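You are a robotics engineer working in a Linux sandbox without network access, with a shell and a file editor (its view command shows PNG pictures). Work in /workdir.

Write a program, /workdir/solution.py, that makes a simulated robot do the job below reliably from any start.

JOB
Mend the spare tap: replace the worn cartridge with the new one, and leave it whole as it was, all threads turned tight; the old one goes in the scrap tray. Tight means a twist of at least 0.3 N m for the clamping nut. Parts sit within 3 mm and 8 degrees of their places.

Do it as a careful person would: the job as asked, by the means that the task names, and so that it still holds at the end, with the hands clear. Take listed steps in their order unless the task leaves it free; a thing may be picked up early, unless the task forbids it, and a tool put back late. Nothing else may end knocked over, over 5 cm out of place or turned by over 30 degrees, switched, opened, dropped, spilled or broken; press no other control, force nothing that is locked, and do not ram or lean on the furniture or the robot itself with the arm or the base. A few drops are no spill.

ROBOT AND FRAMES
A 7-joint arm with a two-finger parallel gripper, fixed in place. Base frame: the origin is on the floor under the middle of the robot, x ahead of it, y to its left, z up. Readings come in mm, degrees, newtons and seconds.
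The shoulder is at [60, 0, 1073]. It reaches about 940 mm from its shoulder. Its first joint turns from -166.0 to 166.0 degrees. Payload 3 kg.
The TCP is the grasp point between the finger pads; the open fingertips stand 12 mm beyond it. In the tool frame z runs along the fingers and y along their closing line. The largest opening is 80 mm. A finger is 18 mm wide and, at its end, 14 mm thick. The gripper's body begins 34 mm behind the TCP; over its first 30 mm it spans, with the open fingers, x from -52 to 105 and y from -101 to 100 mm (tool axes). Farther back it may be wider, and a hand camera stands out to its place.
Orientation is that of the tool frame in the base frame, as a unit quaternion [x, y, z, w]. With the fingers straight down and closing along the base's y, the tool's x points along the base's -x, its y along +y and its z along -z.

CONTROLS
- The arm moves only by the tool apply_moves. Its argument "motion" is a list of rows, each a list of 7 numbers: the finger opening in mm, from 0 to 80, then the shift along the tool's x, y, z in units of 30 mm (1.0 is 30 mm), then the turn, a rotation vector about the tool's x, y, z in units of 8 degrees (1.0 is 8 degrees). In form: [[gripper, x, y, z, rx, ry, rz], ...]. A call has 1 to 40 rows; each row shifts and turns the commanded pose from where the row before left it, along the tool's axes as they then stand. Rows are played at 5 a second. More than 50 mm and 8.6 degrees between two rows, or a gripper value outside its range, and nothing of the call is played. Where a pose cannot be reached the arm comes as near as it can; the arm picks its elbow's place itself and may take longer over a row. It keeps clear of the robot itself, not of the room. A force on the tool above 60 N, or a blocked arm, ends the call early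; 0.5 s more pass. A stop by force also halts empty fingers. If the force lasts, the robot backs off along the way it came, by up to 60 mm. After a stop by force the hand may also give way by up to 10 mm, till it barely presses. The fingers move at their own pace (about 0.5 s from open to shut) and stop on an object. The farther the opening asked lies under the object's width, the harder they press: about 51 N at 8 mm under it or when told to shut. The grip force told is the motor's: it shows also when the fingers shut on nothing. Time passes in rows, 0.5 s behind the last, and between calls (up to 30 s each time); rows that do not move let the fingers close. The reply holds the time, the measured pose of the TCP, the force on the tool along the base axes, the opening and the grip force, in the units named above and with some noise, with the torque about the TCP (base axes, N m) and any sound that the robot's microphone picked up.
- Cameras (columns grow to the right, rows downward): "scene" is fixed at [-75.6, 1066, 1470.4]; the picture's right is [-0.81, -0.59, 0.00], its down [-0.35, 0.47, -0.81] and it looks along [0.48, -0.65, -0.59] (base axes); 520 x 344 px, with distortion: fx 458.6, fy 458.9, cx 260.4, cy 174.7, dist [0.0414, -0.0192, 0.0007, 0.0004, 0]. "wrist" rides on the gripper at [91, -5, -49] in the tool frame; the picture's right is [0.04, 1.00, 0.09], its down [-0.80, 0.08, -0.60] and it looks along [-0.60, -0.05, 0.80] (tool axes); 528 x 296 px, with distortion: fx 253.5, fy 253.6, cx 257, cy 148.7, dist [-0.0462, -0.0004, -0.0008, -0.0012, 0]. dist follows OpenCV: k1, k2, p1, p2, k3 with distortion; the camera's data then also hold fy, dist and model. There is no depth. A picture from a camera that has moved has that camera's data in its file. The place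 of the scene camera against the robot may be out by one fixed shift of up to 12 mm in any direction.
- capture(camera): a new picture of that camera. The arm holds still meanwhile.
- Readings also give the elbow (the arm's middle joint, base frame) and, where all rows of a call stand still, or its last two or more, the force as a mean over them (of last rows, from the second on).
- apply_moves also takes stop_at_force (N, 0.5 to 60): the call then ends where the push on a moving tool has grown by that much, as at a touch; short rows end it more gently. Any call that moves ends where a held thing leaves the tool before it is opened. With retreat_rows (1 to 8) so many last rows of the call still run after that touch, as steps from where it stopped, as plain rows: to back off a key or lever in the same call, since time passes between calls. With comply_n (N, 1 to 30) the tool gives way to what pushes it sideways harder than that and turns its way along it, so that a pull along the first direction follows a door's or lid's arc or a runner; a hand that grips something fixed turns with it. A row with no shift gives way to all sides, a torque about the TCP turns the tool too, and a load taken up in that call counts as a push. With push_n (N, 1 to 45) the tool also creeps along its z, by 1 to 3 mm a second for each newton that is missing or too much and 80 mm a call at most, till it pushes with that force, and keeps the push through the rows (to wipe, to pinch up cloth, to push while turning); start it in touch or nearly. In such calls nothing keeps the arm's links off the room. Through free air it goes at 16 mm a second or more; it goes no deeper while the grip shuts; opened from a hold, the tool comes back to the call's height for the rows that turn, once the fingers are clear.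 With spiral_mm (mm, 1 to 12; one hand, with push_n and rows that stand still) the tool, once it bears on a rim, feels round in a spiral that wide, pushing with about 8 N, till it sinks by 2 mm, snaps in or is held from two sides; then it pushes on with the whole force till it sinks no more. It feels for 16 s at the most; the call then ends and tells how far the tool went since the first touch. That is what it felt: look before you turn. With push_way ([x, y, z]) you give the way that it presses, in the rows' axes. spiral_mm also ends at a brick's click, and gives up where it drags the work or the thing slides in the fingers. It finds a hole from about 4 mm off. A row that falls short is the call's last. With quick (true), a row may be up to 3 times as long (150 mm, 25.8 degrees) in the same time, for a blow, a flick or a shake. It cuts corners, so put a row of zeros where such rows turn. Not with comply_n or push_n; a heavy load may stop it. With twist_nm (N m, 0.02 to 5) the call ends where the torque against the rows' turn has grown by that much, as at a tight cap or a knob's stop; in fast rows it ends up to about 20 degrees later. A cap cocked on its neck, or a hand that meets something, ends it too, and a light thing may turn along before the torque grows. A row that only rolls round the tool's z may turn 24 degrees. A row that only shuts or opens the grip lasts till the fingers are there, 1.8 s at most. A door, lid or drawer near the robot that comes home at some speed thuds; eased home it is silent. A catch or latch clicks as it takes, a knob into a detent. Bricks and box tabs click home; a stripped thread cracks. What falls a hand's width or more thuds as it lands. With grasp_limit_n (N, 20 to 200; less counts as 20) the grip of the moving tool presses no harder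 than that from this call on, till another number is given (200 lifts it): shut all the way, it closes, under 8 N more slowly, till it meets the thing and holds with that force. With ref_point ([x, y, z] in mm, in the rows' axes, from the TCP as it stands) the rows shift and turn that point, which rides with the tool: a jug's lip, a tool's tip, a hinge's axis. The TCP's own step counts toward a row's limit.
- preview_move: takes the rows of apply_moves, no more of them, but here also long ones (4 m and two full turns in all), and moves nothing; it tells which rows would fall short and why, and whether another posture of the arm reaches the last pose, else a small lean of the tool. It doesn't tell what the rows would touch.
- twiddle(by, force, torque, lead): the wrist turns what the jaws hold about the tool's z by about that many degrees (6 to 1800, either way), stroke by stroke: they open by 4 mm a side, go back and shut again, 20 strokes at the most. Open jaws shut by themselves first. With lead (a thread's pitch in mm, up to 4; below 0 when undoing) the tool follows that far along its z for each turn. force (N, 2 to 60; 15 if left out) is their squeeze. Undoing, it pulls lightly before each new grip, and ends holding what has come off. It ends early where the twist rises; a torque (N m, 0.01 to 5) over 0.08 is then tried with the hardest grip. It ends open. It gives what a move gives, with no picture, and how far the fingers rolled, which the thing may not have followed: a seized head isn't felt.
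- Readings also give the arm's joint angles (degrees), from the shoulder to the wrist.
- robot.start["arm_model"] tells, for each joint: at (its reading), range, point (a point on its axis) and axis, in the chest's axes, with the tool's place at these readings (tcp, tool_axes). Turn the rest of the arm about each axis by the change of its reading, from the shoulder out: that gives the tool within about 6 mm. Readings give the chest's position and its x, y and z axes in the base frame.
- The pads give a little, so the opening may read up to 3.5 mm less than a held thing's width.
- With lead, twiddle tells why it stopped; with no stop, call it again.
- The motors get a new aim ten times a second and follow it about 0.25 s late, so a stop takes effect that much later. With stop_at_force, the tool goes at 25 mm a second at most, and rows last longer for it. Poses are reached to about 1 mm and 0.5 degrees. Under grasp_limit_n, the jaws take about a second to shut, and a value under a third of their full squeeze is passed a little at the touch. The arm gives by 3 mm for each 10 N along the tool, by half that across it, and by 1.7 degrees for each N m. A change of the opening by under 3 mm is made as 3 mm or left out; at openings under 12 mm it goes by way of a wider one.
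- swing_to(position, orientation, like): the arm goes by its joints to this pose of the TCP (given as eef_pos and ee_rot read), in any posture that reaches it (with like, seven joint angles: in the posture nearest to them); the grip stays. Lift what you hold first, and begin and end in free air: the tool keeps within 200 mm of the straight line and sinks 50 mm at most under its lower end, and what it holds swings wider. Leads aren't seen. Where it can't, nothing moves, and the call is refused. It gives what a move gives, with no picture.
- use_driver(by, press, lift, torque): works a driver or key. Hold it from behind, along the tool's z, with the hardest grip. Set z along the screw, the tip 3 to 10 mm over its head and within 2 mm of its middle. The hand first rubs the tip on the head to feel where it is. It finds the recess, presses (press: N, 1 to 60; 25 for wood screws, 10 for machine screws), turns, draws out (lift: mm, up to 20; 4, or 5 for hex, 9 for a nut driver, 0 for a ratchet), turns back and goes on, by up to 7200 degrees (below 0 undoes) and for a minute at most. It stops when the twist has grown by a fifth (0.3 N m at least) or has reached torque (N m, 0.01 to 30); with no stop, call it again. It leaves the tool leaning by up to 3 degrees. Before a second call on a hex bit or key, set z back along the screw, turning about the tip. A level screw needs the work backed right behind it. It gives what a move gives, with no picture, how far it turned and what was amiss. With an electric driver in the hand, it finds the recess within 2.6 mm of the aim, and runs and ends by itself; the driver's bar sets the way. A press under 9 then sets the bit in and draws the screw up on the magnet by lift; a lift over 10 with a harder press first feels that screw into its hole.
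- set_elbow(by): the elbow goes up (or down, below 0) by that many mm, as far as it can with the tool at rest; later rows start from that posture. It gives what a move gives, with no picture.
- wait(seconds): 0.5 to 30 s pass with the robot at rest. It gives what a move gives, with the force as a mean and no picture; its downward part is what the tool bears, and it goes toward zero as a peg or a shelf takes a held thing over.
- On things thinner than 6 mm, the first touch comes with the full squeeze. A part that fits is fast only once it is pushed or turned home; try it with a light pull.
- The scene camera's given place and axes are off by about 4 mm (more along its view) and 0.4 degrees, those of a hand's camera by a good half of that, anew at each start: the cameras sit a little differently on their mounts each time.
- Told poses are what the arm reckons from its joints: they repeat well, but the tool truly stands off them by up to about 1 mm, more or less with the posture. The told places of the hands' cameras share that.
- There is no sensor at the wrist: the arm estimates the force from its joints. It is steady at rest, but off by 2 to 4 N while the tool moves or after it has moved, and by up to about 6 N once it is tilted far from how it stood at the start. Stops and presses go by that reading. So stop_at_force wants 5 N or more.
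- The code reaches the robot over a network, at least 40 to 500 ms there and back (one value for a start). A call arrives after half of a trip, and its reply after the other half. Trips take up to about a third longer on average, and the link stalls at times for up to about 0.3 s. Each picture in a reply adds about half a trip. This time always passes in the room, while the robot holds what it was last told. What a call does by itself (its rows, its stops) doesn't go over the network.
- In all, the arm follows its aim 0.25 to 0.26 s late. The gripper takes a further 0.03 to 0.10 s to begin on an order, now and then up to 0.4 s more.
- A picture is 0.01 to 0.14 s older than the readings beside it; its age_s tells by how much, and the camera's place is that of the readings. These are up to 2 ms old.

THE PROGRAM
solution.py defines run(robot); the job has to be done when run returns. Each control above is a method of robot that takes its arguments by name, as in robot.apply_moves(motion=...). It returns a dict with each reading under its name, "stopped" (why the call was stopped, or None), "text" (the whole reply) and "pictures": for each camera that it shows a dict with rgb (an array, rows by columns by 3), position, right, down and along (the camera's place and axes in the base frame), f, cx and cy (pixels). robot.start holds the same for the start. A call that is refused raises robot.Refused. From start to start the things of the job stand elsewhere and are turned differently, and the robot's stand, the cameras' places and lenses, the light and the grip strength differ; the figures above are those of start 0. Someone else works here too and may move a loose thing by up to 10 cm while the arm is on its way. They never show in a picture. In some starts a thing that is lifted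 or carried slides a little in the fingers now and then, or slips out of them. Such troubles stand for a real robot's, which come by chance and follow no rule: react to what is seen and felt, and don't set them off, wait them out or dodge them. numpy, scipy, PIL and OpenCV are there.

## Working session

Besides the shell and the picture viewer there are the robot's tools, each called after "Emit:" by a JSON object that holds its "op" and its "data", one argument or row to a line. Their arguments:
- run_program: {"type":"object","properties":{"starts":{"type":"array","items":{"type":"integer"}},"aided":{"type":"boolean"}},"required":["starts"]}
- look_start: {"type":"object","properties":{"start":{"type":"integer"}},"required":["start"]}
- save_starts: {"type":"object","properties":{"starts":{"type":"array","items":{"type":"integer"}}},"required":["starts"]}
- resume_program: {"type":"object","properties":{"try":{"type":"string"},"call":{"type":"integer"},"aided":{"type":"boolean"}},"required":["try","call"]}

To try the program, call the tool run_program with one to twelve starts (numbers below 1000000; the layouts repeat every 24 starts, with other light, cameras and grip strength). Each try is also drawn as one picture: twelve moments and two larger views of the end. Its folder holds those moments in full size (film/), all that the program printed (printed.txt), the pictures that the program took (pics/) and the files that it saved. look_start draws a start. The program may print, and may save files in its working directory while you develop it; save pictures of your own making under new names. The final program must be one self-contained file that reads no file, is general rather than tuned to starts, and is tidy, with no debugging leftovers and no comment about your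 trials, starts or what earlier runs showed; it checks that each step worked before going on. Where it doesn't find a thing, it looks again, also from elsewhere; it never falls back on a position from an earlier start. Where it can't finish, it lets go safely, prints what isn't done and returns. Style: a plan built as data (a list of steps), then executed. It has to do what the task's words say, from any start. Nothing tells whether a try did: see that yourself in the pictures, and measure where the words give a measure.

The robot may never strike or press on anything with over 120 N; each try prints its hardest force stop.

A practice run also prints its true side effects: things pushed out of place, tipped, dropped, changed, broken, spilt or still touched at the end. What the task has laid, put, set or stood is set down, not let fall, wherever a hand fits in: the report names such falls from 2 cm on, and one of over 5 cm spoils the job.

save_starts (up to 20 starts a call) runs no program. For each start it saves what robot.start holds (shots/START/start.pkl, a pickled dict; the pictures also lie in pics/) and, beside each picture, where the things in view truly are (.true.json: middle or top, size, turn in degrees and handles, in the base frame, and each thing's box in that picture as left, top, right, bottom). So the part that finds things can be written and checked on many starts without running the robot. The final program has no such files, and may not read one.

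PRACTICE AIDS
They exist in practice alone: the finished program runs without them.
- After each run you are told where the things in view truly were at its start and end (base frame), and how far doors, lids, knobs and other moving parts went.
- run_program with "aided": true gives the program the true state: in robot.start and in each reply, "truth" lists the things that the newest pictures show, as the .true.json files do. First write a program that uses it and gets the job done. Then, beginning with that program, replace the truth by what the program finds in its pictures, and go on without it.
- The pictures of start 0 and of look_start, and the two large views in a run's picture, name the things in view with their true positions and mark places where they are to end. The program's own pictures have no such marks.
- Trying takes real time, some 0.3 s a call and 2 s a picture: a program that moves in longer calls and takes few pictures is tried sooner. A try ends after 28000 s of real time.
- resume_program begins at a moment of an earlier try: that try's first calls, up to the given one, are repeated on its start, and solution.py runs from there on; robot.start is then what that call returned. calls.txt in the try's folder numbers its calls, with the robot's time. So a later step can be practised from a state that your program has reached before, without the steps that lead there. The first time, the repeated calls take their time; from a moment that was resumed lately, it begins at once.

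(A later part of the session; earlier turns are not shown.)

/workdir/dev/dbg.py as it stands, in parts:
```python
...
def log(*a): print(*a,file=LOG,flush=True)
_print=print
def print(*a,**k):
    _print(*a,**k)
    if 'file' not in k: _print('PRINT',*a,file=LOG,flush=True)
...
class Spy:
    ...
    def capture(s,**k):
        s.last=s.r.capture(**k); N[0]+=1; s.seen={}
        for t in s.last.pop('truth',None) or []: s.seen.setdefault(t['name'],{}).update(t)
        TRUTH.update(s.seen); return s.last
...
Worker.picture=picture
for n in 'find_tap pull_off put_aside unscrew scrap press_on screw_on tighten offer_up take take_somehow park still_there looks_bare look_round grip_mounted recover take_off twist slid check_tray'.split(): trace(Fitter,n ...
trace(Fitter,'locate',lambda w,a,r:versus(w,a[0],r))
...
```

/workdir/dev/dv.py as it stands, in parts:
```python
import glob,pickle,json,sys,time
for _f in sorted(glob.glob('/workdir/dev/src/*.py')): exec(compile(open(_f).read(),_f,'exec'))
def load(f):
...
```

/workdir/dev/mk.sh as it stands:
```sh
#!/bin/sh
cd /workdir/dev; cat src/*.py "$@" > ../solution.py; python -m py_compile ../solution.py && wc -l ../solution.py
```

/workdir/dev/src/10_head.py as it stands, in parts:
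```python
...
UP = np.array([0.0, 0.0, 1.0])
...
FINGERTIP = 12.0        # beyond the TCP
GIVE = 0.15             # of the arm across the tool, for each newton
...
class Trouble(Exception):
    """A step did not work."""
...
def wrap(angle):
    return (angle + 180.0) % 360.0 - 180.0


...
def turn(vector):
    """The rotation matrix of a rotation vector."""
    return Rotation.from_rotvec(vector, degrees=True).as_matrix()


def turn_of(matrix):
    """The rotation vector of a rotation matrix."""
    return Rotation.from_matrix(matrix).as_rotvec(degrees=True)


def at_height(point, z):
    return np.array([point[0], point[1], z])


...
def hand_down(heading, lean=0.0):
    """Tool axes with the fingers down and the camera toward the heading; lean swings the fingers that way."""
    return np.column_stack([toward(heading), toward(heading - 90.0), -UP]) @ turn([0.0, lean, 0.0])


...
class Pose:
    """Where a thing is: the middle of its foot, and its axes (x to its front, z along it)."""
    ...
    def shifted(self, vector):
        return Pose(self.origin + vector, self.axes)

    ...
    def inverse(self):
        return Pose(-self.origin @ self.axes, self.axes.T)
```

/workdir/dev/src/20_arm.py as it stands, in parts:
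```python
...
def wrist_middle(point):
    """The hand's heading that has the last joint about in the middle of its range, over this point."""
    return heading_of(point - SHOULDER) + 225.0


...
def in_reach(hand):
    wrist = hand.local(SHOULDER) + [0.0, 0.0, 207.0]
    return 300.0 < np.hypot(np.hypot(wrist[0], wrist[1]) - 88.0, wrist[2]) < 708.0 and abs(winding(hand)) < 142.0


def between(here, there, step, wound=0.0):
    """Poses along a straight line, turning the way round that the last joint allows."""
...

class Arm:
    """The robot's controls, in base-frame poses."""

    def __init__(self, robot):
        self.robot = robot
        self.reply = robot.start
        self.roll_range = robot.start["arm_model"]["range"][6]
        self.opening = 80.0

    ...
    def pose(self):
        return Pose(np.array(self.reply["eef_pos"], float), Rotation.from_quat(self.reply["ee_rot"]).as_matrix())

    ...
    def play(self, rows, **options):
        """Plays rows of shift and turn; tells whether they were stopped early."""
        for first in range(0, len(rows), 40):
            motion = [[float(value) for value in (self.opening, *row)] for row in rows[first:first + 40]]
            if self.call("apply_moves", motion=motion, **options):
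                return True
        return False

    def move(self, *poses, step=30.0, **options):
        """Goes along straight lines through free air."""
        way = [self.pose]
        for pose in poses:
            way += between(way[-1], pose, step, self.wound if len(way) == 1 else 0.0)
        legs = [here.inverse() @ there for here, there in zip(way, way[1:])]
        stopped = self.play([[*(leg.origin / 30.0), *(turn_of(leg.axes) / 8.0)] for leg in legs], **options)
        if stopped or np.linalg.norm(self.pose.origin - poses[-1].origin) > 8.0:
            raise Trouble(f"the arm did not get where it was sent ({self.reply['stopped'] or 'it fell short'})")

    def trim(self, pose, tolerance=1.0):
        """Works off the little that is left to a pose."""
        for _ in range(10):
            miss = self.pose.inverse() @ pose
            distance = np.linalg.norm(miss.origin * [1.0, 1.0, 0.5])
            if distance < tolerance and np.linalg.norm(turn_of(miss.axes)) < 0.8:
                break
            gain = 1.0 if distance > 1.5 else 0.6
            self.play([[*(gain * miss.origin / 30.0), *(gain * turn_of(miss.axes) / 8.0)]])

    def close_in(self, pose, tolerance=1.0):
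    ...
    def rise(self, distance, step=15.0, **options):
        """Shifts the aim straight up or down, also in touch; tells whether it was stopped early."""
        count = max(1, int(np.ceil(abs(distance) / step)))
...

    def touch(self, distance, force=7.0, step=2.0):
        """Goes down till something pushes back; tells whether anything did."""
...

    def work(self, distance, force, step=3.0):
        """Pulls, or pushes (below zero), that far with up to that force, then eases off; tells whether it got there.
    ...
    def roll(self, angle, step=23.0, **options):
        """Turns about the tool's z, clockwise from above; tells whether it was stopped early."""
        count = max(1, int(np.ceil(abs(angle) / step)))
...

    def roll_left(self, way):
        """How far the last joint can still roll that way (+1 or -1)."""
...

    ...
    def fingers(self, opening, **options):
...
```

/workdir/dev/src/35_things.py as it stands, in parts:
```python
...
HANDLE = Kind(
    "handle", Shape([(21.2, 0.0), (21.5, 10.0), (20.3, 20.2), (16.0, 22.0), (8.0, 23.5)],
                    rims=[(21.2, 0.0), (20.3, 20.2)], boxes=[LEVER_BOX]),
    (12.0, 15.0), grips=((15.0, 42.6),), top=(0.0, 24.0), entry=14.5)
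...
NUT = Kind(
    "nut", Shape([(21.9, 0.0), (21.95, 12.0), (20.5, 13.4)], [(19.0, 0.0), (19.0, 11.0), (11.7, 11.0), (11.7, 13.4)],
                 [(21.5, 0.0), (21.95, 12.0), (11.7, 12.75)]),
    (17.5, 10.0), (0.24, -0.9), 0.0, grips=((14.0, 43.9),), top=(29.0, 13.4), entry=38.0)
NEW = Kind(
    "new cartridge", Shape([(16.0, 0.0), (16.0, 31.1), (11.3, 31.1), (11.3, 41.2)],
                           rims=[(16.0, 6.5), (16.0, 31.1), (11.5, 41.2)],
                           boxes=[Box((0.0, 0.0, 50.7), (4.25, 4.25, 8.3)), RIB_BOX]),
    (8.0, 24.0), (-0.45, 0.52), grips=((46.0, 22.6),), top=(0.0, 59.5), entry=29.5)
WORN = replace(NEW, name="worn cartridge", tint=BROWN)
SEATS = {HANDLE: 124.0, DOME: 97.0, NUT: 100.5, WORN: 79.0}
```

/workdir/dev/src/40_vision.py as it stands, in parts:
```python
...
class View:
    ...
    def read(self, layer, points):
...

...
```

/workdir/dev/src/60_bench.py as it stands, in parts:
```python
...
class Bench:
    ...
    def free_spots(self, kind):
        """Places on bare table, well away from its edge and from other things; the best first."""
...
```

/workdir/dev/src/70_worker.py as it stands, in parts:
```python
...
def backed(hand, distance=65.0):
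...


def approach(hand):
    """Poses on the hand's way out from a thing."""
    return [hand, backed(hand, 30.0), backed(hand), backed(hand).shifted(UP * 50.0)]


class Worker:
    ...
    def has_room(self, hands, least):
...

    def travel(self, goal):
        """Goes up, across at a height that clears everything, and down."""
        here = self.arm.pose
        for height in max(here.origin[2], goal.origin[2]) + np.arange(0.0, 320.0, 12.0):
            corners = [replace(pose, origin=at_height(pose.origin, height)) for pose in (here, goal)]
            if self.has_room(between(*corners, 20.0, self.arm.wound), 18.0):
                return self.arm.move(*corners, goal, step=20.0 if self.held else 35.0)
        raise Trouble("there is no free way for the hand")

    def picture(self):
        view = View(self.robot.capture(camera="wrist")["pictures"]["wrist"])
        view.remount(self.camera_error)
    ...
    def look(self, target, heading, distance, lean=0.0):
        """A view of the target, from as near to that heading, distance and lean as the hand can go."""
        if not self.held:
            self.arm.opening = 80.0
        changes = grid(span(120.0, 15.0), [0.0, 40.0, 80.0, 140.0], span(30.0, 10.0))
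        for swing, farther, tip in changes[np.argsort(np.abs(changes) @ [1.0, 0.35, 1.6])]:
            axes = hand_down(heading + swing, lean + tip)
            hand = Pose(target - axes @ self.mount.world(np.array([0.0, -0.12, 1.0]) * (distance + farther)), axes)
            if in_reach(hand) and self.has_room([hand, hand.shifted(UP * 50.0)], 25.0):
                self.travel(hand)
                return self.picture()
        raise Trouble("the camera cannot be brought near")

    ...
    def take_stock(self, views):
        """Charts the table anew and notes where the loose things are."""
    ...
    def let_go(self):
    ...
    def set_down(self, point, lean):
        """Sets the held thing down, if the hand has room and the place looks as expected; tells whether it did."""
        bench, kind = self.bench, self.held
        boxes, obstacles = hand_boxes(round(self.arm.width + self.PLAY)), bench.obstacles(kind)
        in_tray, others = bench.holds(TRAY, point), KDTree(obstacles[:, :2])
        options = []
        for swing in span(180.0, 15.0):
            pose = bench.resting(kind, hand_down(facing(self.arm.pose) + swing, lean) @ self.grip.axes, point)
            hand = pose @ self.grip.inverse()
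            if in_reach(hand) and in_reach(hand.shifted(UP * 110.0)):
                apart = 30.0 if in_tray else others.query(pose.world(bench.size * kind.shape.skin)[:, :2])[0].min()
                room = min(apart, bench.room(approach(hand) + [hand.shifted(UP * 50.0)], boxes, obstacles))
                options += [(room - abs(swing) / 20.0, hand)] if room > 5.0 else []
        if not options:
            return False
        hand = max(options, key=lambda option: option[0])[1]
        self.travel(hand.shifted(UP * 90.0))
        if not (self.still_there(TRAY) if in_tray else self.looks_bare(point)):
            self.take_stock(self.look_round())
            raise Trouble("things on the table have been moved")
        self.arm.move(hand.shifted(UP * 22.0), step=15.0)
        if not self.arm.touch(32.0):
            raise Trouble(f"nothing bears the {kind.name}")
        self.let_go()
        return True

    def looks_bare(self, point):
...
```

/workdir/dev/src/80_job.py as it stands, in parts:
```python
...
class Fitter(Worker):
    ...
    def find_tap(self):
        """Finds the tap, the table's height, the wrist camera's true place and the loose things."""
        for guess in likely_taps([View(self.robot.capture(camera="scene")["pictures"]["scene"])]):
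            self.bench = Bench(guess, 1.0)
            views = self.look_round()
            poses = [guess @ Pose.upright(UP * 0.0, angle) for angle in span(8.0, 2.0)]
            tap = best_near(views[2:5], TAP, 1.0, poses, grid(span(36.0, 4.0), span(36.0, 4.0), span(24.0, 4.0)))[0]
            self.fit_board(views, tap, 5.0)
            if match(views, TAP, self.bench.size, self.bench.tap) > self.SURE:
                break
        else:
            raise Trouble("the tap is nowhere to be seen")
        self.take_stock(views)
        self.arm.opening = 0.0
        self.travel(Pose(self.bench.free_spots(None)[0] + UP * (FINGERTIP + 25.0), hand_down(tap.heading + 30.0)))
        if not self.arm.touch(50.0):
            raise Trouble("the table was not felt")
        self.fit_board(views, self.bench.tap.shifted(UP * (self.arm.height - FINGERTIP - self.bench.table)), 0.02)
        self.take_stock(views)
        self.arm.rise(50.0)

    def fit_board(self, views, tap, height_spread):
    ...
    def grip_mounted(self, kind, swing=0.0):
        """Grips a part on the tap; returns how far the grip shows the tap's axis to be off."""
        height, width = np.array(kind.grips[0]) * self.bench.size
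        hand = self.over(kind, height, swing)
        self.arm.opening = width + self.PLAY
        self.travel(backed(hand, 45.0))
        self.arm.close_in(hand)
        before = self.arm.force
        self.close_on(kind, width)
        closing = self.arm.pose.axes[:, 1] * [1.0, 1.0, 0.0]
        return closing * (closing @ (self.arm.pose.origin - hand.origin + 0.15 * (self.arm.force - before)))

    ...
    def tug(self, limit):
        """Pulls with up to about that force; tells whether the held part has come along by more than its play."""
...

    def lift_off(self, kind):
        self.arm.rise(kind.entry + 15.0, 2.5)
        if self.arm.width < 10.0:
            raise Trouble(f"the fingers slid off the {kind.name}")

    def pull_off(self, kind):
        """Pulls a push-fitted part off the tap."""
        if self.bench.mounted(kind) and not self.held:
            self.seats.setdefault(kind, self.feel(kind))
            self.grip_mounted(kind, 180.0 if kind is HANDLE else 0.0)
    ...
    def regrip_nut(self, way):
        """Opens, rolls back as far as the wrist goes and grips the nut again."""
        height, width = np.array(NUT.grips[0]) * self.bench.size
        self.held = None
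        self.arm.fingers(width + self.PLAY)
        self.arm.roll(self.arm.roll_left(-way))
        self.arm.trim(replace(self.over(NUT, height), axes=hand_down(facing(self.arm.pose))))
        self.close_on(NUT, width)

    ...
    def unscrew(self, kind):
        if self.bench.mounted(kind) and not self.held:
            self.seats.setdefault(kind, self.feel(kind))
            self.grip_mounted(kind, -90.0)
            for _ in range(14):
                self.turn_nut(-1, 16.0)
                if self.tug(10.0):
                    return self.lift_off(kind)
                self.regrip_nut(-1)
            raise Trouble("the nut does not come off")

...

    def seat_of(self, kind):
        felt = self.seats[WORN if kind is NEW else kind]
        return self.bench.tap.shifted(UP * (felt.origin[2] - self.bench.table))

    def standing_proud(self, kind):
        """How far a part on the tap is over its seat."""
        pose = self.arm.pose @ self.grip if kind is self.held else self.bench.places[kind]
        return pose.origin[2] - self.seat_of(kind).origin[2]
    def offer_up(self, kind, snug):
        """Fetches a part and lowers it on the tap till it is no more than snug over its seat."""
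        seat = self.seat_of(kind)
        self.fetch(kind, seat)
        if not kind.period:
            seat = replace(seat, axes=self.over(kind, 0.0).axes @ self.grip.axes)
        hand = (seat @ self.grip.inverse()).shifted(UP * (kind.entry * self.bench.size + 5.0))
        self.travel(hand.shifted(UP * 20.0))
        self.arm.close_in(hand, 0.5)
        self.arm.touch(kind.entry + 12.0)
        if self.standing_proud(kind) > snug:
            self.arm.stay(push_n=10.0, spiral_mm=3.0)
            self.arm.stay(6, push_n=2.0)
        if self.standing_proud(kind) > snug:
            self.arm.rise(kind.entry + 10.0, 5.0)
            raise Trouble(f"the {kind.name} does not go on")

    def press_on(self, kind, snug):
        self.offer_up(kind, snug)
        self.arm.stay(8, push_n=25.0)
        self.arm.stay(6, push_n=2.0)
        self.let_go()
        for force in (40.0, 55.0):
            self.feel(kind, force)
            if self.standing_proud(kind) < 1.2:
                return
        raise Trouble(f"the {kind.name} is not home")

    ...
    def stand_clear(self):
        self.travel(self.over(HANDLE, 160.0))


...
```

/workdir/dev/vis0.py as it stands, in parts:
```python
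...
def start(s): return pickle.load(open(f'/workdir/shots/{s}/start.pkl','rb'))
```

```bash
cd /workdir/runs && grep -l "^in " */printed.txt; grep -h -B2 -A6 "^in " */printed.txt | cut -c1-170 | head -14; sed -n '/HELD worn cartridge seat/,/HELD worn cartridge off/p' 012_start7/log.txt | cut -c1-110;  sed -n '/HELD worn cartridge seat/,/HELD worn cartridge off/p' 012_start2/log.txt | cut -c1-110
```

```text
008_start0/printed.txt
above t 222.5 p [472.  558.8 893.6] err [ 0.  -0.2 -1.4] yaw -145.9 F [0.2, 1.0, -0.5] T [-0.12, 0.23, 0.04] w 20.7 51.0 []
   TRUE new cartridge [471.0, 559.0, 877.0] [32.0, 34.0, 57.0] -86.0 0 [848.0, 906.0]
in t 226.4 p [472.1 559.4 858.5] err [0.1 0.4 8.5] yaw -145.9 F [1.0, -0.9, 1.8] T [-0.04, 0.15, 0.09] w 20.7 50.7 ['stopped in row 15: the force on the tool changed by a
   TRUE new cartridge [471.0, 559.0, 842.0] [32.0, 34.0, 57.0] -86.0 0 [813.0, 871.0]
push t 228.9 p [472.1 559.4 858.4] err [ 0.   0.  -0.1] yaw -145.9 F [-2.0, -5.5, 19.3] T [-0.23, 0.22, 0.08] w 20.7 51.0 ['mean force: [-1.67, -4.9, 17.31]']
   TRUE new cartridge [471.0, 559.0, 842.0] [32.0, 34.0, 57.0] -86.0 0 [813.0, 871.0]
ease t 231.4 p [472.1 559.4 858.4] err [0. 0. 0.] yaw -145.9 F [3.1, 1.6, 1.6] T [-0.03, 0.09, 0.1] w 20.7 51.1 ['mean force: [2.45, 0.82, 3.19]']
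open t 232.4 p [471.6 559.2 856.8] err [-0.5 -0.2 -1.6] yaw -145.9 F [0.6, 0.8, -0.4] T [-0.07, 0.15, 0.0] w 44.8 0.1 ['mean force: [1.12, 0.99, 0.07]']
   TRUE new cartridge [471.0, 559.0, 842.0] [32.0, 34.0, 57.0] -86.0 0 [813.0, 871.0]
HELD worn cartridge seat [-1.4 -0.5 19.1] yaw -0 tilt 0
  #91 apply motion=4 t 249.0 [472.6, 570.3, 875.1] h-172.0 F [-0.1, 2.3, -5.1] Tz 0.03 w 21.4 54.4
  #92 apply motion=4 t 250.5 [472.6, 570.3, 875.1] h-172.0 F [0.3, 2.5, -13.3] Tz 0.03 w 21.4 54.0
  #93 apply motion=4 t 251.9 [472.6, 570.3, 875.2] h-172.0 F [-0.1, 1.9, -19.6] Tz 0.04 w 21.4 54.0
  #94 apply motion=4 t 253.4 [472.8, 570.1, 877.9] h-172.0 F [0.0, 0.9, -20.6] Tz -0.03 w 21.4 54.0
  #95 apply motion=4 t 254.8 [472.7, 570.3, 880.4] h-172.0 F [0.4, 0.3, -20.8] Tz -0.02 w 21.4 53.9
  #96 apply motion=4 t 256.2 [472.8, 570.3, 882.7] h-172.0 F [-0.8, -0.3, -20.0] Tz -0.08 w 21.4 54.4
  #97 apply motion=4 t 257.7 [473.2, 570.8, 903.5] h-172.0 F [-2.5, -3.5, -8.6] Tz -0.14 w 21.4 53.9
  #98 apply motion=4 t 259.1 [473.0, 570.6, 900.7] h-172.0 F [0.1, 0.3, -1.3] Tz -0.09 w 21.4 53.8
  #99 apply motion=5 t 260.8 [472.3, 569.1, 919.0] h-172.0 F [1.8, 0.8, -1.7] Tz -0.04 w 21.4 53.9
HELD worn cartridge off [-0.8 -0.1 20. ] yaw -0 tilt 1
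HELD worn cartridge seat [ 0.7 -0.2 20.1] yaw 0 tilt 0
  #83 apply motion=4 t 212.3 [411.4, 647.0, 880.1] h-150.2 F [-0.7, 2.7, -7.7] Tz -0.14 w 21.8 31.7
  #84 apply motion=4 t 213.8 [411.4, 647.0, 880.2] h-150.2 F [-1.1, 2.7, -13.7] Tz -0.17 w 21.8 32.0
  #85 apply motion=4 t 215.2 [411.4, 647.0, 880.2] h-150.2 F [-1.4, 2.4, -19.7] Tz -0.16 w 21.8 32.0
  #86 apply motion=4 t 216.7 [411.5, 646.9, 882.2] h-150.2 F [-2.2, 1.2, -21.6] Tz -0.12 w 21.8 32.6
  #87 apply motion=4 t 218.1 [411.3, 647.0, 884.4] h-150.2 F [-2.6, 0.8, -21.3] Tz -0.15 w 21.8 32.1
  #88 apply motion=4 t 219.6 [411.4, 647.0, 887.0] h-150.2 F [-2.7, 1.4, -21.1] Tz -0.15 w 21.8 31.9
  #89 apply motion=4 t 221.0 [411.3, 647.2, 889.1] h-150.2 F [-2.1, 1.5, -21.1] Tz -0.14 w 21.8 31.9
  #90 apply motion=4 t 222.5 [413.3, 648.7, 904.6] h-150.3 F [-1.8, -0.2, -11.9] Tz -0.08 w 21.8 32.2
  #91 apply motion=4 t 224.0 [411.4, 646.9, 901.0] h-150.2 F [-2.1, 1.2, -2.6] Tz -0.02 w 21.8 32.1
  #92 apply motion=5 t 225.6 [410.8, 646.3, 928.5] h-149.7 F [-4.5, -0.1, -1.1] Tz -0.13 w 21.8 31.9
HELD worn cartridge off [-0.3  0.1 19.5] yaw 1 tilt 1
```

```bash
cd /workdir/dev && cat > x1.py <<'E'
def run(robot):
    robot=Spy(robot); arm=Arm(robot); arm.opening=0; ax=np.array([411.1,647,749.9]); h=-149.8
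    def pic(tag):
        o=robot.capture(camera='wrist'); log(tag,robot.seen.get('new cartridge'))
    arm.fingers(40); arm.move(Pose(ax+UP*190,hand_down(h))); arm.fingers(0); arm.trim(Pose(ax+UP*190,hand_down(h)),.5); arm.touch(30)
    pic('a'); arm.work(-17,55); arm.rise(20); pic('b')
E
./mk.sh dbg.py x1.py
```

```text
1292 ../solution.py
```

Emit:
{"op": "resume_program", "data": {
  "try": "014_start2",
  "call": 127,
  "aided": true
}}

```text
start 2: the program ran to its end; ended at 329 s after 28 calls; force stops 0; side effects: none; picture: runs/017_start2/film.png
truly, at the start (base frame, mm): new cartridge middle [453.0, 511.0, 780.0], turned -139.0 degrees; dome cover middle [411.0, 647.0, 861.0], turned -60.0 degrees; mixer handle middle [380.0, 629.0, 894.0], turned -60.0 degrees; scrap tray top [291.0, 571.0, 753.0], turned -133.0 degrees
truly, at the end (base frame, mm): new cartridge middle [410.0, 647.0, 860.0], turned -59.0 degrees; clamping nut middle [467.0, 413.0, 756.0], turned -151.0 degrees; dome cover middle [383.0, 469.0, 762.0], turned -60.0 degrees; mixer handle middle [278.0, 740.0, 768.0], turned 150.0 degrees; worn cartridge middle [289.0, 570.0, 784.0], turned -60.0 degrees; scrap tray top [291.0, 571.0, 753.0], turned -133.0 degrees; spare tap leaflet middle [582.0, 724.0, 882.0], turned -65.0 degrees; scrap tray middle [291.0, 571.0, 760.0], turned -133.0 degrees; dish soap bar middle [608.0, 439.0, 760.0], turned 4.0 degrees; green mailer left inner wall middle [609.0, 369.0, 751.0], turned to 0.0 degrees (shut 90.0, open 0.0)
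truly, parts that move: green mailer left inner wall turns from 90 (shut) to 0 (open) degrees: 0 at the start, 0 to 0 on the way, 0 at the end
```

```bash
cd /workdir/runs && cut -c1-130 017_start2/log.txt | tail -28
```

```text
    #1 moti=3 t302 [411.4, 647.4, 892.4] h230 q-64 l0.5 F [-4, 0, 0] Tz -0.1 w 40.3 0
    #2 moti=3 t304 [411.0, 646.4, 940.0] h210 q-82 l0.4 F [-3, -2, 0] Tz -0.2 w 40.3 0
    #3 moti=3 t305 [411.2, 646.4, 940.1] h210 q-82 l0.3 F [-3, -2, 0] Tz -0.2 w 0.0 24
    #4 moti=1 t306 [411.6, 647.5, 939.4] h210 q-82 l0.3 F [-2, 0, -1] Tz -0.11 w 0.0 23
    #5 moti=1 t307 [411.3, 647.3, 939.5] h210 q-82 l0.3 F [-2, 0, 0] Tz -0.08 w 0.0 24
    #6 moti=15 stop=7.0 t310 [411.4, 647.0, 918.9] h210 q-82 l0.3 F [-2, 1, 0] Tz -0.05 w 0.0 24 stopped in row 14: force
a {'name': 'new cartridge', 'centre': [410.0, 646.0, 876.0], 'size': [34.0, 36.0, 61.0], 'yaw': -59.0, 'tilt': 0, 'foot_top_z': [8
    #8 moti=1 t312 [411.4, 647.0, 918.9] h210 q-82 l0.2 F [-1, 0, 4] Tz -0.04 w 0.0 24
    #9 moti=1 t312 [411.5, 647.5, 918.8] h210 q-82 l0.1 F [-3, -1, 9] Tz -0.09 w 0.0 24
    #10 moti=1 t313 [411.6, 647.5, 918.8] h210 q-82 l0.2 F [-2, 0, 13] Tz -0.09 w 0.0 24
    #11 moti=1 t314 [412.0, 646.6, 918.2] h210 q-82 l0.1 F [-3, 1, 17] Tz -0.05 w 0.0 24
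    #12 moti=1 t315 [411.4, 647.6, 915.9] h210 q-82 l0.3 F [-3, 1, 17] Tz 0.0 w 0.0 23
    #13 moti=1 t316 [411.1, 647.0, 914.5] h210 q-82 l0.3 F [-4, 0, 21] Tz 0.03 w 0.0 24
    #14 moti=1 t317 [411.3, 647.3, 914.5] h210 q-82 l0.3 F [-3, -1, 27] Tz 0.1 w 0.0 24
    #15 moti=1 t318 [411.3, 647.4, 914.4] h210 q-82 l0.2 F [-4, 0, 31] Tz 0.08 w 0.0 24
    #16 moti=1 t318 [411.6, 647.3, 913.4] h210 q-82 l0.2 F [-3, 1, 32] Tz 0.05 w 0.0 24
    #17 moti=1 t319 [411.4, 647.0, 911.0] h210 q-82 l0.3 F [-2, 2, 32] Tz -0.01 w 0.0 24
    #18 moti=1 t320 [411.3, 646.9, 907.2] h210 q-82 l0.3 F [-3, 1, 32] Tz 0.02 w 0.0 24
    #19 moti=1 t321 [411.4, 647.1, 904.1] h210 q-82 l0.5 F [-2, 3, 32] Tz 0.03 w 0.0 24
    #20 moti=1 t322 [411.7, 647.5, 903.4] h210 q-82 l0.5 F [-3, 0, 35] Tz -0.02 w 0.0 24
    #21 moti=1 t323 [411.7, 647.4, 903.4] h210 q-82 l0.3 F [-3, 0, 39] Tz 0.0 w 0.0 24
    #22 moti=1 t324 [411.8, 646.8, 903.2] h210 q-82 l0.2 F [-3, -1, 46] Tz 0.02 w 0.0 24
    #23 moti=1 t325 [411.8, 646.8, 903.2] h210 q-82 l0.0 F [-3, -3, 48] Tz -0.26 w 0.0 24
    #24 moti=1 t326 [411.8, 646.8, 903.2] h210 q-82 l0.1 F [-3, -2, 53] Tz 0.03 w 0.0 24
    #25 moti=1 t326 [411.7, 646.7, 903.1] h210 q-82 l0.4 F [-2, -3, 58] Tz 0.06 w 0.0 24
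    #26 moti=3 t328 [411.9, 647.1, 903.4] h210 q-82 l1.8 F [-4, 2, 2] Tz 0.03 w 0.0 24
    #27 moti=2 t329 [411.7, 647.2, 923.1] h210 q-82 l1.8 F [-4, 2, -1] Tz 0.01 w 0.0 24
b {'name': 'new cartridge', 'centre': [410.0, 647.0, 860.0], 'size': [34.0, 36.0, 61.0], 'yaw': -59.0, 'tilt': 0, 'foot_top_z': [8
```

```bash
cd /workdir/dev && cat > ed.py <<'E'
import re,glob
def F(n): return glob.glob(f'/workdir/dev/src/{n}_*.py')[0] if isinstance(n,int) else '/workdir/dev/'+n
def sub(n,a,b):
    s=open(F(n)).read(); assert s.count(a)==1,(s.count(a),a); open(F(n),'w').write(s.replace(a,b))
def fn(n,name,text):
    """replace (or delete) a function or method"""
    s=open(F(n)).read(); m=re.search(r'^( *)def %s\(.*\n(?:(?:\1 +.*)?\n)*'%name,s,re.M); assert m,name
    tail=m.group(0)[len(m.group(0).rstrip('\n')):]
    open(F(n),'w').write(s[:m.start()]+(text.strip('\n')+tail if text else '')+s[m.end():])
E
python - <<'E'
from ed import *
fn(20,'work','''
    def work(self, distance, force, step=3.5):
        """Pulls, or pushes (below zero), that far with up to that force, then eases off; tells whether it got there.

        The arm bends aside under load, which would wedge a close fit: so each step steers back to the line.
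        """
        line = aim = self.pose
        unloaded = self.force
        for _ in range(int((abs(distance) + force) / step) + 1):
            hand, load = self.pose, self.force - unloaded
            if (self.height - line.origin[2]) / distance >= 1.0 or abs(load[2]) >= force:
                break
            shift = at_height(0.9 * (line.origin - hand.origin + GIVE * load), np.copysign(step, distance))
            change = Pose(shift @ aim.axes, turn(0.5 * turn_of(hand.axes.T @ line.axes) * [1.0, 1.0, 0.0]))
            aim = self.pose if self.play([row_of(change)]) else aim @ change
        arrived = (self.height - line.origin[2]) / distance >= 1.0
        self.play([row_of(aim.inverse() @ self.pose) / 3.0] * 3)
        return arrived
''')
sub(20,'''class Arm:''','''def row_of(change):
    """A small change of the hand's pose, in the units of the controls."""
    return np.r_[change.origin / 30.0, turn_of(change.axes) / 8.0]


class Arm:''')
sub(20,'''        legs = [here.inverse() @ there for here, there in zip(way, way[1:])]
        stopped = self.play([[*(leg.origin / 30.0), *(turn_of(leg.axes) / 8.0)] for leg in legs], **options)
''','''        stopped = self.play([row_of(here.inverse() @ there) for here, there in zip(way, way[1:])], **options)
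''')
sub(20,'''            gain = 1.0 if distance > 1.5 else 0.6
            self.play([[*(gain * miss.origin / 30.0), *(gain * turn_of(miss.axes) / 8.0)]])
''','''            self.play([row_of(miss) * (1.0 if distance > 1.5 else 0.6)])
''')
sub(20,'def move(self, *poses, step=30.0','def move(self, *poses, step=20.0')
sub(70,'''    return [hand, backed(hand, 30.0), backed(hand), backed(hand).shifted(UP * 50.0)]
''','''    return [hand, backed(hand, 30.0), *column(backed(hand))]
''')
sub(70,'''def approach(hand):''','''def column(hand):
    """Poses on the hand's way straight up."""
    return [hand.shifted(UP * height) for height in (0.0, 45.0, 90.0)]


def approach(hand):''')
fn(70,'travel','''
    def travel(self, goal):
        """Goes up, across at a height that clears everything, and down."""
        here = self.arm.pose
        for height in max(here.origin[2], goal.origin[2]) + np.arange(0.0, 320.0, 12.0):
            corners = [replace(pose, origin=at_height(pose.origin, height)) for pose in (here, goal)]
            across, down = between(*corners, 20.0, self.arm.wound), between(corners[1], goal, 20.0)
            if self.has_room(across, 18.0) and self.has_room(down, 2.0):
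                return self.arm.move(*corners, goal)
        raise Trouble("there is no free way for the hand")
''')
sub(70,'self.has_room([hand, hand.shifted(UP * 50.0)], 25.0)','self.has_room(column(hand), 25.0)')
sub(70,'approach(hand) + [hand.shifted(UP * 50.0)]','approach(hand) + column(hand)')
sub(80,'''        self.arm.opening = 0.0
        self.travel(Pose(self.bench.free_spots(None)[0] + UP * (FINGERTIP + 25.0), hand_down(tap.heading + 30.0)))
        if not self.arm.touch(50.0):
            raise Trouble("the table was not felt")
        self.fit_board(views, self.bench.tap.shifted(UP * (self.arm.height - FINGERTIP - self.bench.table)), 0.02)
        self.take_stock(views)
        self.arm.rise(50.0)
''','''        self.fit_board(views, self.bench.tap.shifted(UP * (self.feel_table() - self.bench.table)), 0.02)
        self.take_stock(views)

    def feel_table(self):
        self.arm.opening = 0.0
        for spot, swing in product(self.bench.free_spots(None), (0.0, 45.0, 90.0)):
            hand = Pose(spot + UP * (FINGERTIP + 5.0), hand_down(self.bench.tap.heading + swing))
            if in_reach(hand) and self.has_room(column(hand), 20.0):
                self.travel(hand.shifted(UP * 70.0))
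                if self.looks_bare(spot) and self.arm.touch(95.0):
                    table = self.arm.height - FINGERTIP
                    self.arm.rise(60.0)
                    return table
        raise Trouble("the table was not felt")
''')
fn(80,'feel','''
    def feel(self, kind, press=False):
        """Feels from above whether and how high a part sits on the tap; it may first press it home."""
        seat = self.seat_of(kind)
        self.arm.opening, top = np.array(kind.top) * self.bench.size + [0.0, FINGERTIP]
        hand = self.over(seat, top + kind.entry + 12.0)
        self.travel(hand)
        self.arm.trim(hand)
        self.arm.touch(kind.entry + 22.0)
        if press and self.arm.height - top - seat.origin[2] > -2.5:
            self.arm.work(-25.0, 46.0)
        felt = seat.shifted(UP * (self.arm.height - top - seat.origin[2]))
        self.arm.rise(30.0)
        if felt.origin[2] < seat.origin[2] - (2.5 if kind in self.seats else 6.0):
            raise Trouble(f"the {kind.name} is not on the tap")
        self.bench.places[kind] = felt
        return felt
''')
fn(80,'over','''
    def over(self, foot, height, swing=0.0):
        """The hand on the tap's axis, that far over the foot of a part."""
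        tap = self.bench.tap
        middle = wrist_middle(tap.origin)
        heading = middle + np.clip(wrap(tap.heading - middle) + swing, -130.0, 130.0)
        return Pose(at_height(tap.origin, foot.origin[2] + height), hand_down(heading))
''')
sub(80,'self.over(kind, height, swing)','self.over(self.bench.places[kind], height, swing)')
sub(80,'self.over(NUT, height)','self.over(self.bench.places[NUT], height)')
sub(80,'self.over(kind, 0.0)','self.over(seat, 0.0)')
sub(80,'self.over(HANDLE, 160.0)','self.over(self.bench.tap, 290.0)')
fn(80,'tug','')
fn(80,'lift_off','''
    def lift_off(self, kind):
        clear = self.arm.pose.shifted(UP * (kind.entry + 18.0))
        if not self.arm.work(16.0, 50.0):
            raise Trouble(f"the {kind.name} is stuck")
        self.arm.move(clear, step=6.0)
        if self.arm.width < 10.0:
            raise Trouble(f"the fingers slid off the {kind.name}")
''')
sub(80,'self.tug(10.0)','self.arm.work(3.0, 9.0, 4.5)')
fn(80,'seat_of','''
    def seat_of(self, kind):
        """Where a part belongs: as high as it was felt before it came off."""
        kind = WORN if kind is NEW else kind
        height = self.seats[kind].origin[2] - self.bench.table if kind in self.seats else SEATS[kind] * self.bench.size
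        return self.bench.tap.shifted(UP * height)
''')
fn(80,'press_on','''
    def press_on(self, kind, snug):
        self.offer_up(kind, snug)
        self.arm.work(-20.0, 12.0)
        self.let_go()
        self.feel(kind, press=True)
        if self.standing_proud(kind) > 1.2:
            raise Trouble(f"the {kind.name} is not home")
''')
E
./mk.sh dbg.py
```

```text
1295 ../solution.py
```

Emit:
{"op": "run_program", "data": {
  "starts": [2,5,10],
  "aided": true
}}

```text
start 2: the program ran to its end; ended at 652 s after 322 calls; force stops 0; side effects: none; picture: runs/018_start2/film.png
truly, at the start (base frame, mm): new cartridge middle [453.0, 511.0, 780.0], turned -139.0 degrees; dome cover middle [411.0, 647.0, 861.0], turned -60.0 degrees; mixer handle middle [380.0, 629.0, 894.0], turned -60.0 degrees; scrap tray top [291.0, 571.0, 753.0], turned -133.0 degrees
truly, at the end (base frame, mm): dome cover middle [411.0, 647.0, 861.0], turned -129.0 degrees; mixer handle middle [380.0, 629.0, 894.0], turned -60.0 degrees; worn cartridge middle [288.0, 571.0, 784.0], turned -59.0 degrees; scrap tray top [291.0, 571.0, 753.0], turned -133.0 degrees; spare tap leaflet middle [582.0, 724.0, 882.0], turned -65.0 degrees; scrap tray middle [291.0, 571.0, 760.0], turned -133.0 degrees; dish soap bar middle [608.0, 439.0, 760.0], turned 4.0 degrees; green mailer left inner wall middle [609.0, 369.0, 751.0], turned to 0.0 degrees (shut 90.0, open 0.0)
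truly, parts that move: green mailer left front ear turns from 90 (shut) to 0 (open) degrees: -0 at the start, -0 to -0 on the way, -0 at the end; green mailer left inner wall turns from 90 (shut) to 0 (open) degrees: 0 at the start, 0 to 0 on the way, 0 at the end; green mailer left wall top turns from 90 (shut) to 0 (open) degrees: 0 at the start, 0 to 0 on the way, 0 at the end; green mailer left outer wall turns from 90 (shut) to 0 (open) degrees: 0 at the start, 0 to 0 on the way, 0 at the end; green mailer front wall turns from 90 (shut) to 0 (open) degrees: 0 at the start, 0 to 0 on the way, 0 at the end; green mailer left back ear turns from 90 (shut) to 0 (open) degrees: 0 at the start, 0 to 0 on the way, 0 at the end; green mailer back wall turns from 90 (shut) to 0 (open) degrees: -0 at the start, -0 to -0 on the way, -0 at the end; green mailer left lid wing turns from 90 (shut) to 0 (open) degrees: 0 at the start, 0 to 0 on the way, 0 at the end

start 5: the program ran to its end; ended at 833 s after 351 calls; force stops 0; side effects: none; picture: runs/018_start5/film.png
truly, at the start (base frame, mm): new cartridge middle [323.0, 229.0, 774.0], turned -102.0 degrees; dome cover middle [499.0, 374.0, 853.0], turned -88.0 degrees; mixer handle middle [464.0, 373.0, 886.0], turned -88.0 degrees; scrap tray top [506.0, 174.0, 748.0], turned -66.0 degrees; scrap tray middle [506.0, 174.0, 754.0], turned -66.0 degrees; dish soap bar middle [601.0, 110.0, 755.0], turned 50.0 degrees; green mailer left inner wall middle [484.0, 5.0, 746.0], turned to 0.0 degrees (shut 90.0, open 0.0); green mailer left front ear middle [370.0, -31.0, 746.0], turned to -0.0 degrees (shut 90.0, open 0.0); green mailer left wall top middle [471.0, -27.0, 746.0], turned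 to 0.0 degrees (shut 90.0, open 0.0); green mailer left outer wall middle [457.0, -59.0, 746.0], turned to 0.0 degrees (shut 90.0, open 0.0)
truly, at the end (base frame, mm): dome cover middle [499.0, 374.0, 853.0], turned -95.0 degrees; mixer handle middle [464.0, 372.0, 886.0], turned -88.0 degrees; worn cartridge middle [500.0, 173.0, 778.0], turned -87.0 degrees; scrap tray top [506.0, 174.0, 748.0], turned -66.0 degrees; spare tap leaflet middle [740.0, 365.0, 877.0], turned -85.0 degrees; scrap tray middle [506.0, 174.0, 754.0], turned -66.0 degrees; dish soap bar middle [601.0, 110.0, 755.0], turned 50.0 degrees
truly, parts that move: green mailer left inner wall turns from 90 (shut) to 0 (open) degrees: 0 at the start, 0 to 0 on the way, 0 at the end; green mailer left front ear turns from 90 (shut) to 0 (open) degrees: -0 at the start, -0 to -0 on the way, -0 at the end; green mailer left wall top turns from 90 (shut) to 0 (open) degrees: 0 at the start, 0 to 0 on the way, 0 at the end; green mailer left outer wall turns from 90 (shut) to 0 (open) degrees: 0 at the start, 0 to 0 on the way, 0 at the end; green mailer left back ear turns from 90 (shut) to 0 (open) degrees: 0 at the start, 0 to 0 on the way, 0 at the end; green mailer front wall turns from 90 (shut) to 0 (open) degrees: 0 at the start, 0 to 0 on the way, 0 at the end; green mailer left lid wing turns from 90 (shut) to 0 (open) degrees: 0 at the start, 0 to 0 on the way, 0 at the end; green mailer back wall turns from 90 (shut) to 0 (open) degrees: -0 at the start, -0 to -0 on the way, -0 at the end
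looking for the handle

start 10: the program ran to its end; ended at 770 s after 339 calls; force stops 0; side effects: none; picture: runs/018_start10/film.png
truly, at the start (base frame, mm): new cartridge middle [557.0, 205.0, 771.0], turned 47.0 degrees; dome cover middle [619.0, 123.0, 851.0], turned -77.0 degrees; mixer handle middle [584.0, 115.0, 883.0], turned -77.0 degrees; scrap tray top [487.0, 39.0, 745.0], turned 172.0 degrees; green mailer left front ear middle [581.0, -255.0, 743.0], turned to -0.0 degrees (shut 90.0, open 0.0); green mailer front wall middle [554.0, -380.0, 743.0], turned to 0.0 degrees (shut 90.0, open 0.0); green mailer left outer wall middle [672.0, -266.0, 743.0], turned to 0.0 degrees (shut 90.0, open 0.0); green mailer left wall top middle [679.0, -232.0, 743.0], turned to 0.0 degrees (shut 90.0, open 0.0); green mailer left inner wall middle [686.0, -198.0, 743.0], turned to 0.0 degrees (shut 90.0, open 0.0); green mailer middle [645.0, -398.0, 743.0], turned -102.0 degrees; green mailer right front ear middle [530.0, -505.0, 743.0], turned to -0.0 degrees (shut 90.0, open 0.0)
truly, at the end (base frame, mm): dome cover middle [619.0, 123.0, 851.0], turned -116.0 degrees; mixer handle middle [584.0, 114.0, 883.0], turned -77.0 degrees; worn cartridge middle [486.0, 37.0, 775.0], turned -78.0 degrees; scrap tray top [487.0, 39.0, 745.0], turned 172.0 degrees; spare tap leaflet middle [809.0, 115.0, 874.0], turned -87.0 degrees; scrap tray middle [487.0, 39.0, 752.0], turned 172.0 degrees; green mailer left inner wall middle [686.0, -198.0, 743.0], turned to 0.0 degrees (shut 90.0, open 0.0)
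truly, parts that move: green mailer left front ear turns from 90 (shut) to 0 (open) degrees: -0 at the start, -0 to -0 on the way, -0 at the end; green mailer front wall turns from 90 (shut) to 0 (open) degrees: 0 at the start, 0 to 0 on the way, 0 at the end; green mailer left outer wall turns from 90 (shut) to 0 (open) degrees: 0 at the start, 0 to 0 on the way, 0 at the end; green mailer left wall top turns from 90 (shut) to 0 (open) degrees: 0 at the start, 0 to 0 on the way, 0 at the end; green mailer left inner wall turns from 90 (shut) to 0 (open) degrees: 0 at the start, 0 to 0 on the way, 0 at the end; green mailer right front ear turns from 90 (shut) to 0 (open) degrees: -0 at the start, -0 to -0 on the way, -0 at the end; green mailer left back ear turns from 90 (shut) to 0 (open) degrees: 0 at the start, 0 to 0 on the way, 0 at the end; green mailer left lid wing turns from 90 (shut) to 0 (open) degrees: 0 at the start, 0 to 0 on the way, 0 at the end
```

```bash
cd /workdir/runs && for s in 2 5 10; do echo == $s; sed -n '/> screw_on/,/> press_on/p' 018_start$s/log.txt | grep -A4 "twis=0.5" | grep "#" | tail -5 | awk '{print}' | cut -c5-150; sed -n '/> screw_on/,/> press_on/p' 018_start$s/log.txt | grep "twis=0.4"| tail -2 | cut -c5-150; grep -h "< locate\|< feel" 018_start$s/log.txt | sed 's/\[[^]]*\] h[-0-9.]* //' | cut -c1-70 | tr '\n' ';' | sed 's/cpu[0-9]*//g'; echo; done; sed -n '/> locate handle/,/< locate/p' 018_start5/log.txt | grep recog | cut -c1-100
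```

```text
== 2
#240 moti=30 twis=0.5 t495 [411.5, 647.4, 867.8] h75 q129 l0.2 F [-3, 2, -2] Tz -0.4 w 44.0 30 stopped in row 19: the torque grew by the amount as
#241 moti=2 t496 [411.5, 647.4, 867.8] h75 q129 l0.2 F [-3, 1, -2] Tz 0.08 w 44.0 31
#242 moti=2 t497 [411.5, 647.4, 867.8] h75 q129 l0.2 F [-3, 1, -2] Tz -0.22 w 44.0 31
#243 moti=3 t498 [411.5, 647.4, 867.7] h76 q130 l0.2 F [-3, 1, -1] Tz 0.08 w 57.7 0
#244 moti=2 t499 [411.5, 647.4, 867.8] h76 q130 l0.2 F [-2, 1, -1] Tz 0.07 w 57.7 0
#221 moti=23 twis=0.4 t456 [411.0, 646.9, 867.6] h161 q-127 l0.2 F [-1, 1, 1] Tz -0.09 w 44.4 32
#227 moti=23 twis=0.4 t469 [412.0, 647.0, 865.9] h182 q-108 l0.1 F [-5, 3, -2] Tz -0.28 w 44.4 32 stopped in row 23: the torque grew by the amount
< feel  t0 nominal 124.2 ;< feel  t0 nominal 96.8 ;< feel  t0 nominal 101.4 ;< locate  t0 TRUE-est [ 1.3 -0.1 -0.1] yaw 93.4 tilt 0 ;< feel  t0 nominal 79.4 ;< locate  t0 TRUE-est [-0.6 -0.2 -0.3] yaw 1.4 tilt 0 ;< feel  t0 proud -0.2 ;< locate  t0 TRUE-est [ 0.  -0.  -0.3] yaw 119.2 tilt 0 ;< feel  t0 proud -1.1 ;< locate  t0 TRUE-est [-0.4  0.3 -0.3] yaw -150.0 tilt 0 ;< feel  t0 proud -0.1 ;< locate  t0 TRUE-est [ 0.6  0.6 -0.1] yaw -0.3 tilt 0 ;< feel  t0 proud 0.0 ;
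== 5
#261 moti=30 twis=0.5 t602 [499.3, 373.9, 858.7] h78 q145 l0.1 F [-1, 5, 2] Tz -0.36 w 43.1 51 stopped in row 3: the torque grew by the amount ask
#262 moti=2 t603 [499.3, 373.8, 858.7] h78 q145 l0.2 F [-1, 4, 3] Tz 0.22 w 43.1 51
#263 moti=2 t604 [499.3, 373.7, 858.7] h78 q145 l0.2 F [-1, 3, 3] Tz -0.26 w 43.0 50
#264 moti=3 t606 [499.3, 373.7, 858.7] h78 q145 l0.2 F [-1, 3, 2] Tz -0.1 w 58.0 0
#265 moti=2 t607 [499.3, 373.7, 858.7] h78 q145 l0.2 F [-1, 3, 2] Tz -0.11 w 58.0 0
#244 moti=23 twis=0.4 t572 [499.3, 373.9, 860.1] h145 q-122 l0.2 F [-1, 1, 4] Tz -0.07 w 43.3 51
#249 moti=23 twis=0.4 t584 [499.1, 374.0, 858.6] h-26 q51 l0.2 F [0, 2, 1] Tz -0.44 w 43.3 51 stopped in row 8: the torque grew by the amount aske
< feel  t0 nominal 123.7 ;< feel  t0 nominal 96.4 ;< feel  t0 nominal 100.1 ;< locate  t0 TRUE-est [ 0.8  0.2 -0.5] yaw 179.5 tilt 0 ;< feel  t0 nominal 79.0 ;< locate  t0 TRUE-est [ 0.4 -0.3 -0.6] yaw -144.3 tilt 0 ;< locate  t0 TRUE-est [ 0.8  0.  -0.5] yaw -0.4 tilt 0 ;< feel  t0 proud -0.1 ;< locate  t0 TRUE-est [ 0.1 -0.  -0.4] yaw 83.7 tilt 0 ;< feel  t0 proud 0.2 ;< locate  t0 TRUE-est [ 0.3  0.  -0.6] yaw -148.0 tilt 0 ;< feel  t0 proud 0.2 ;< locate  t0 TRUE-est [ 1.1  0.  -0.7] yaw 0.9 tilt 0 ;< feel  t0 proud -0.3 ;
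== 10
#267 moti=30 twis=0.5 t611 [618.6, 122.5, 856.0] h43 q144 l0.4 F [-1, 0, 0] Tz -0.13 w 43.2 58 stopped in row 3: the torque grew by the amount ask
#268 moti=2 t613 [618.6, 122.5, 856.0] h43 q144 l0.4 F [-1, 0, 0] Tz 0.12 w 43.2 58
#269 moti=2 t614 [618.5, 122.5, 856.0] h44 q144 l0.3 F [-1, -1, 0] Tz 0.2 w 43.2 58
#270 moti=3 t616 [618.5, 122.5, 856.0] h44 q144 l0.3 F [-1, 0, 0] Tz 0.08 w 58.3 0
#271 moti=2 t617 [618.5, 122.5, 856.0] h44 q144 l0.3 F [-1, 0, 0] Tz 0.06 w 58.3 0
#247 moti=23 twis=0.4 t576 [618.8, 122.2, 855.6] h111 q-122 l0.1 F [1, -2, 0] Tz 0.13 w 42.8 58
#254 moti=23 twis=0.4 t591 [618.8, 122.8, 856.3] h-87 q26 l0.1 F [-1, -1, -1] Tz -0.43 w 42.8 57 stopped in row 11: the torque grew by the amount 
< feel  t0 nominal 123.9 ;< feel  t0 nominal 96.5 ;< feel  t0 nominal 100.3 ;< locate  t0 TRUE-est [0.7 1.  0.1] yaw -0.0 tilt 0 ;< feel  t0 nominal 79.2 ;< locate  t0 TRUE-est [ 0.5  0.2 -0.7] yaw 112.3 tilt 0 ;< locate  t0 TRUE-est [ 0.5 -0.1 -0.5] yaw -1.2 tilt 0 ;< feel  t0 proud 0.0 ;< locate  t0 TRUE-est [ 0.2  0.5 -0.2] yaw 72.5 tilt 0 ;< feel  t0 proud 0.0 ;< locate  t0 TRUE-est [-0.5  0.5 -0.2] yaw -167.0 tilt 0 ;< feel  t0 proud 0.0 ;< locate  t0 TRUE-est [-0.4 -0.1 -0.4] yaw 0.8 tilt 0 ;< feel  t0 proud 0.0 ;
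< recognise handle (0.16, [362.8 414.6 744.7] h120.2 t0)  cpu1
< recognise handle (0.53, [358.  461.2 744.8] h136.7 t0)  cpu1
< recognise handle (0.35, [608.9 128.6 744.7] h-147.0 t0)  cpu1
< recognise handle (0.25, [459.5 181.7 748.6] h53.9 t0)  cpu1
< recognise handle (0.13, [528.3 424.  770.4] h97.5 t0)  cpu1
< recognise handle (0.24, [516.9 112.4 744.7] h34.9 t0)  cpu1
< recognise handle (0.28, [514.5 215.9 748.7] h-175.1 t0)  cpu1
< recognise handle (0.19, [525.1 326.  770.4] h81.7 t0)  cpu1
< recognise handle (0.20, [296.3 509.2 744.7] h-52.6 t0)  cpu1
< recognise worn cartridge (0.51, [500.6 172.7 748.6] h-0.2 t0)  cpu1
< recognise worn cartridge (0.06, [507.7 347.2 770.4] h172.5 t0)  cpu1
< recognise worn cartridge (0.07, [461.7 426.2 770.4] h122.4 t0)  cpu1
< recognise worn cartridge (0.20, [654.4 492.9 744.7] h-8.1 t0)  cpu1
< recognise worn cartridge (0.09, [465.5 318.3 770.4] h-68.4 t0)  cpu1
< recognise worn cartridge (-0.01, [513.8 406.8 770.4] h-45.4 t0)  cpu1
< recognise worn cartridge (0.19, [655.8 493.3 744.6] h-36.8 t0)  cpu1
< recognise worn cartridge (-0.13, [256.9 210.8 744.7] h158.1 t0)  cpu1
< recognise handle (0.53, [358.  461.2 744.8] h136.7 t0)  cpu1
< recognise handle (0.35, [608.9 128.6 744.7] h-147.0 t0)  cpu1
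< recognise handle (0.25, [459.5 181.7 748.6] h53.9 t0)  cpu1
< recognise handle (0.13, [528.3 424.  770.4] h97.5 t0)  cpu1
< recognise handle (0.24, [516.9 112.4 744.7] h34.9 t0)  cpu1
< recognise handle (0.28, [514.5 215.9 748.7] h-175.1 t0)  cpu1
< recognise handle (0.19, [525.1 326.  770.4] h81.7 t0)  cpu1
< recognise handle (0.20, [296.3 509.2 744.7] h-52.6 t0)  cpu1
< recognise handle (0.60, [358.1 461.6 744.8] h135.1 t0)  cpu1
```

```bash
cd /workdir/dev && grep -h HELD ../runs/018_start*/log.txt | cut -c1-90; python - <<'E'
import pickle,glob
last={}
for f in sorted(glob.glob('/workdir/runs/018_start5/*.pkl')):
    t=pickle.load(open(f,'rb'))['truth']
    for n in('mixer handle',):
        if n in t and t[n]['centre']!=last.get(n): last[n]=t[n]['centre']; print(f[-18:],n,t[n]['centre'],t[n]['yaw'])
E
grep -n "> locate handle" -A3 ../runs/018_start5/log.txt | cut -c1-60
cat > x1.py <<'E'
def run(robot):
    robot=Spy(robot); arm=Arm(robot); arm.opening=0
    def yaw():
        robot.capture(camera='wrist'); return robot.seen.get('clamping nut',{}).get('yaw')
    def series(n,a):
        o=[]
        for i in range(n): arm.roll(a,2); o.append(arm.reply['torque'][2])
        _print(o,arm.reply['grip_force'],yaw(),'heard' in arm.reply['text'])
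    arm.fingers(58); arm.roll(arm.roll_left(-1)); series(6,4)
    for g in (20,30,200):
        arm.fingers(0,grasp_limit_n=g); series(8,4); arm.fingers(58); series(3,4)
    arm.fingers(0); series(10,-.5); series(5,-4)
E
./mk.sh dbg.py x1.py
```

```text
  HELD handle TRUE-est [-0.8  0.9 -0. ] yaw 0.4 tilt 0
  HELD dome TRUE-est [-0.6 -0.1 -0.4] yaw 0.6 tilt 0
  HELD nut TRUE-est [-0.   0.6  0. ] yaw -92.4 tilt 0
  HELD worn cartridge TRUE-est [-0.  0. -1.] yaw 0.7 tilt 0
  HELD new cartridge TRUE-est [ 0.6 -0.  -0.1] yaw 112.1 tilt 1
  HELD handle TRUE-est [ 0.2 -0.4 -0.5] yaw -0.3 tilt 0
  HELD dome TRUE-est [-0.3  0.   0. ] yaw -0.2 tilt 0
  HELD nut TRUE-est [0.1 0.4 0.5] yaw 27.6 tilt 0
  HELD worn cartridge TRUE-est [-0.9 -0.6 -0.8] yaw -0.2 tilt 3
  HELD handle TRUE-est [ 0.6 -1.  -0. ] yaw -0.4 tilt 1
  HELD dome TRUE-est [-0.3 -0.5 -1.2] yaw -0.0 tilt 0
  HELD nut TRUE-est [-0.8 -0.8 -0.8] yaw -93.6 tilt 0
  HELD worn cartridge TRUE-est [-1.3 -0.2 -0.7] yaw 0.9 tilt 6
  HELD new cartridge TRUE-est [ 0.  -0.4 -0.8] yaw -143.5 tilt 1
003_look_round.pkl mixer handle [464.0, 373.0, 886.0] -88.0
033_looks_bare.pkl mixer handle [357.0, 433.0, 853.0] -133.0
063_looks_bare.pkl mixer handle [357.0, 433.0, 762.0] -134.0
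rt5/125_locate.pkl mixer handle [334.0, 486.0, 762.0] -134.0
406:> locate handle
407-    #304 moti=10 t700 [379.8, 400.8, 884.6] h167 q-115 l
408-    #306 moti=17 t705 [392.2, 411.1, 884.0] h-83 q-10 l0
409-    #308 moti=17 t710 [377.9, 417.8, 884.0] h27 q90 l0.3
1307 ../solution.py
```

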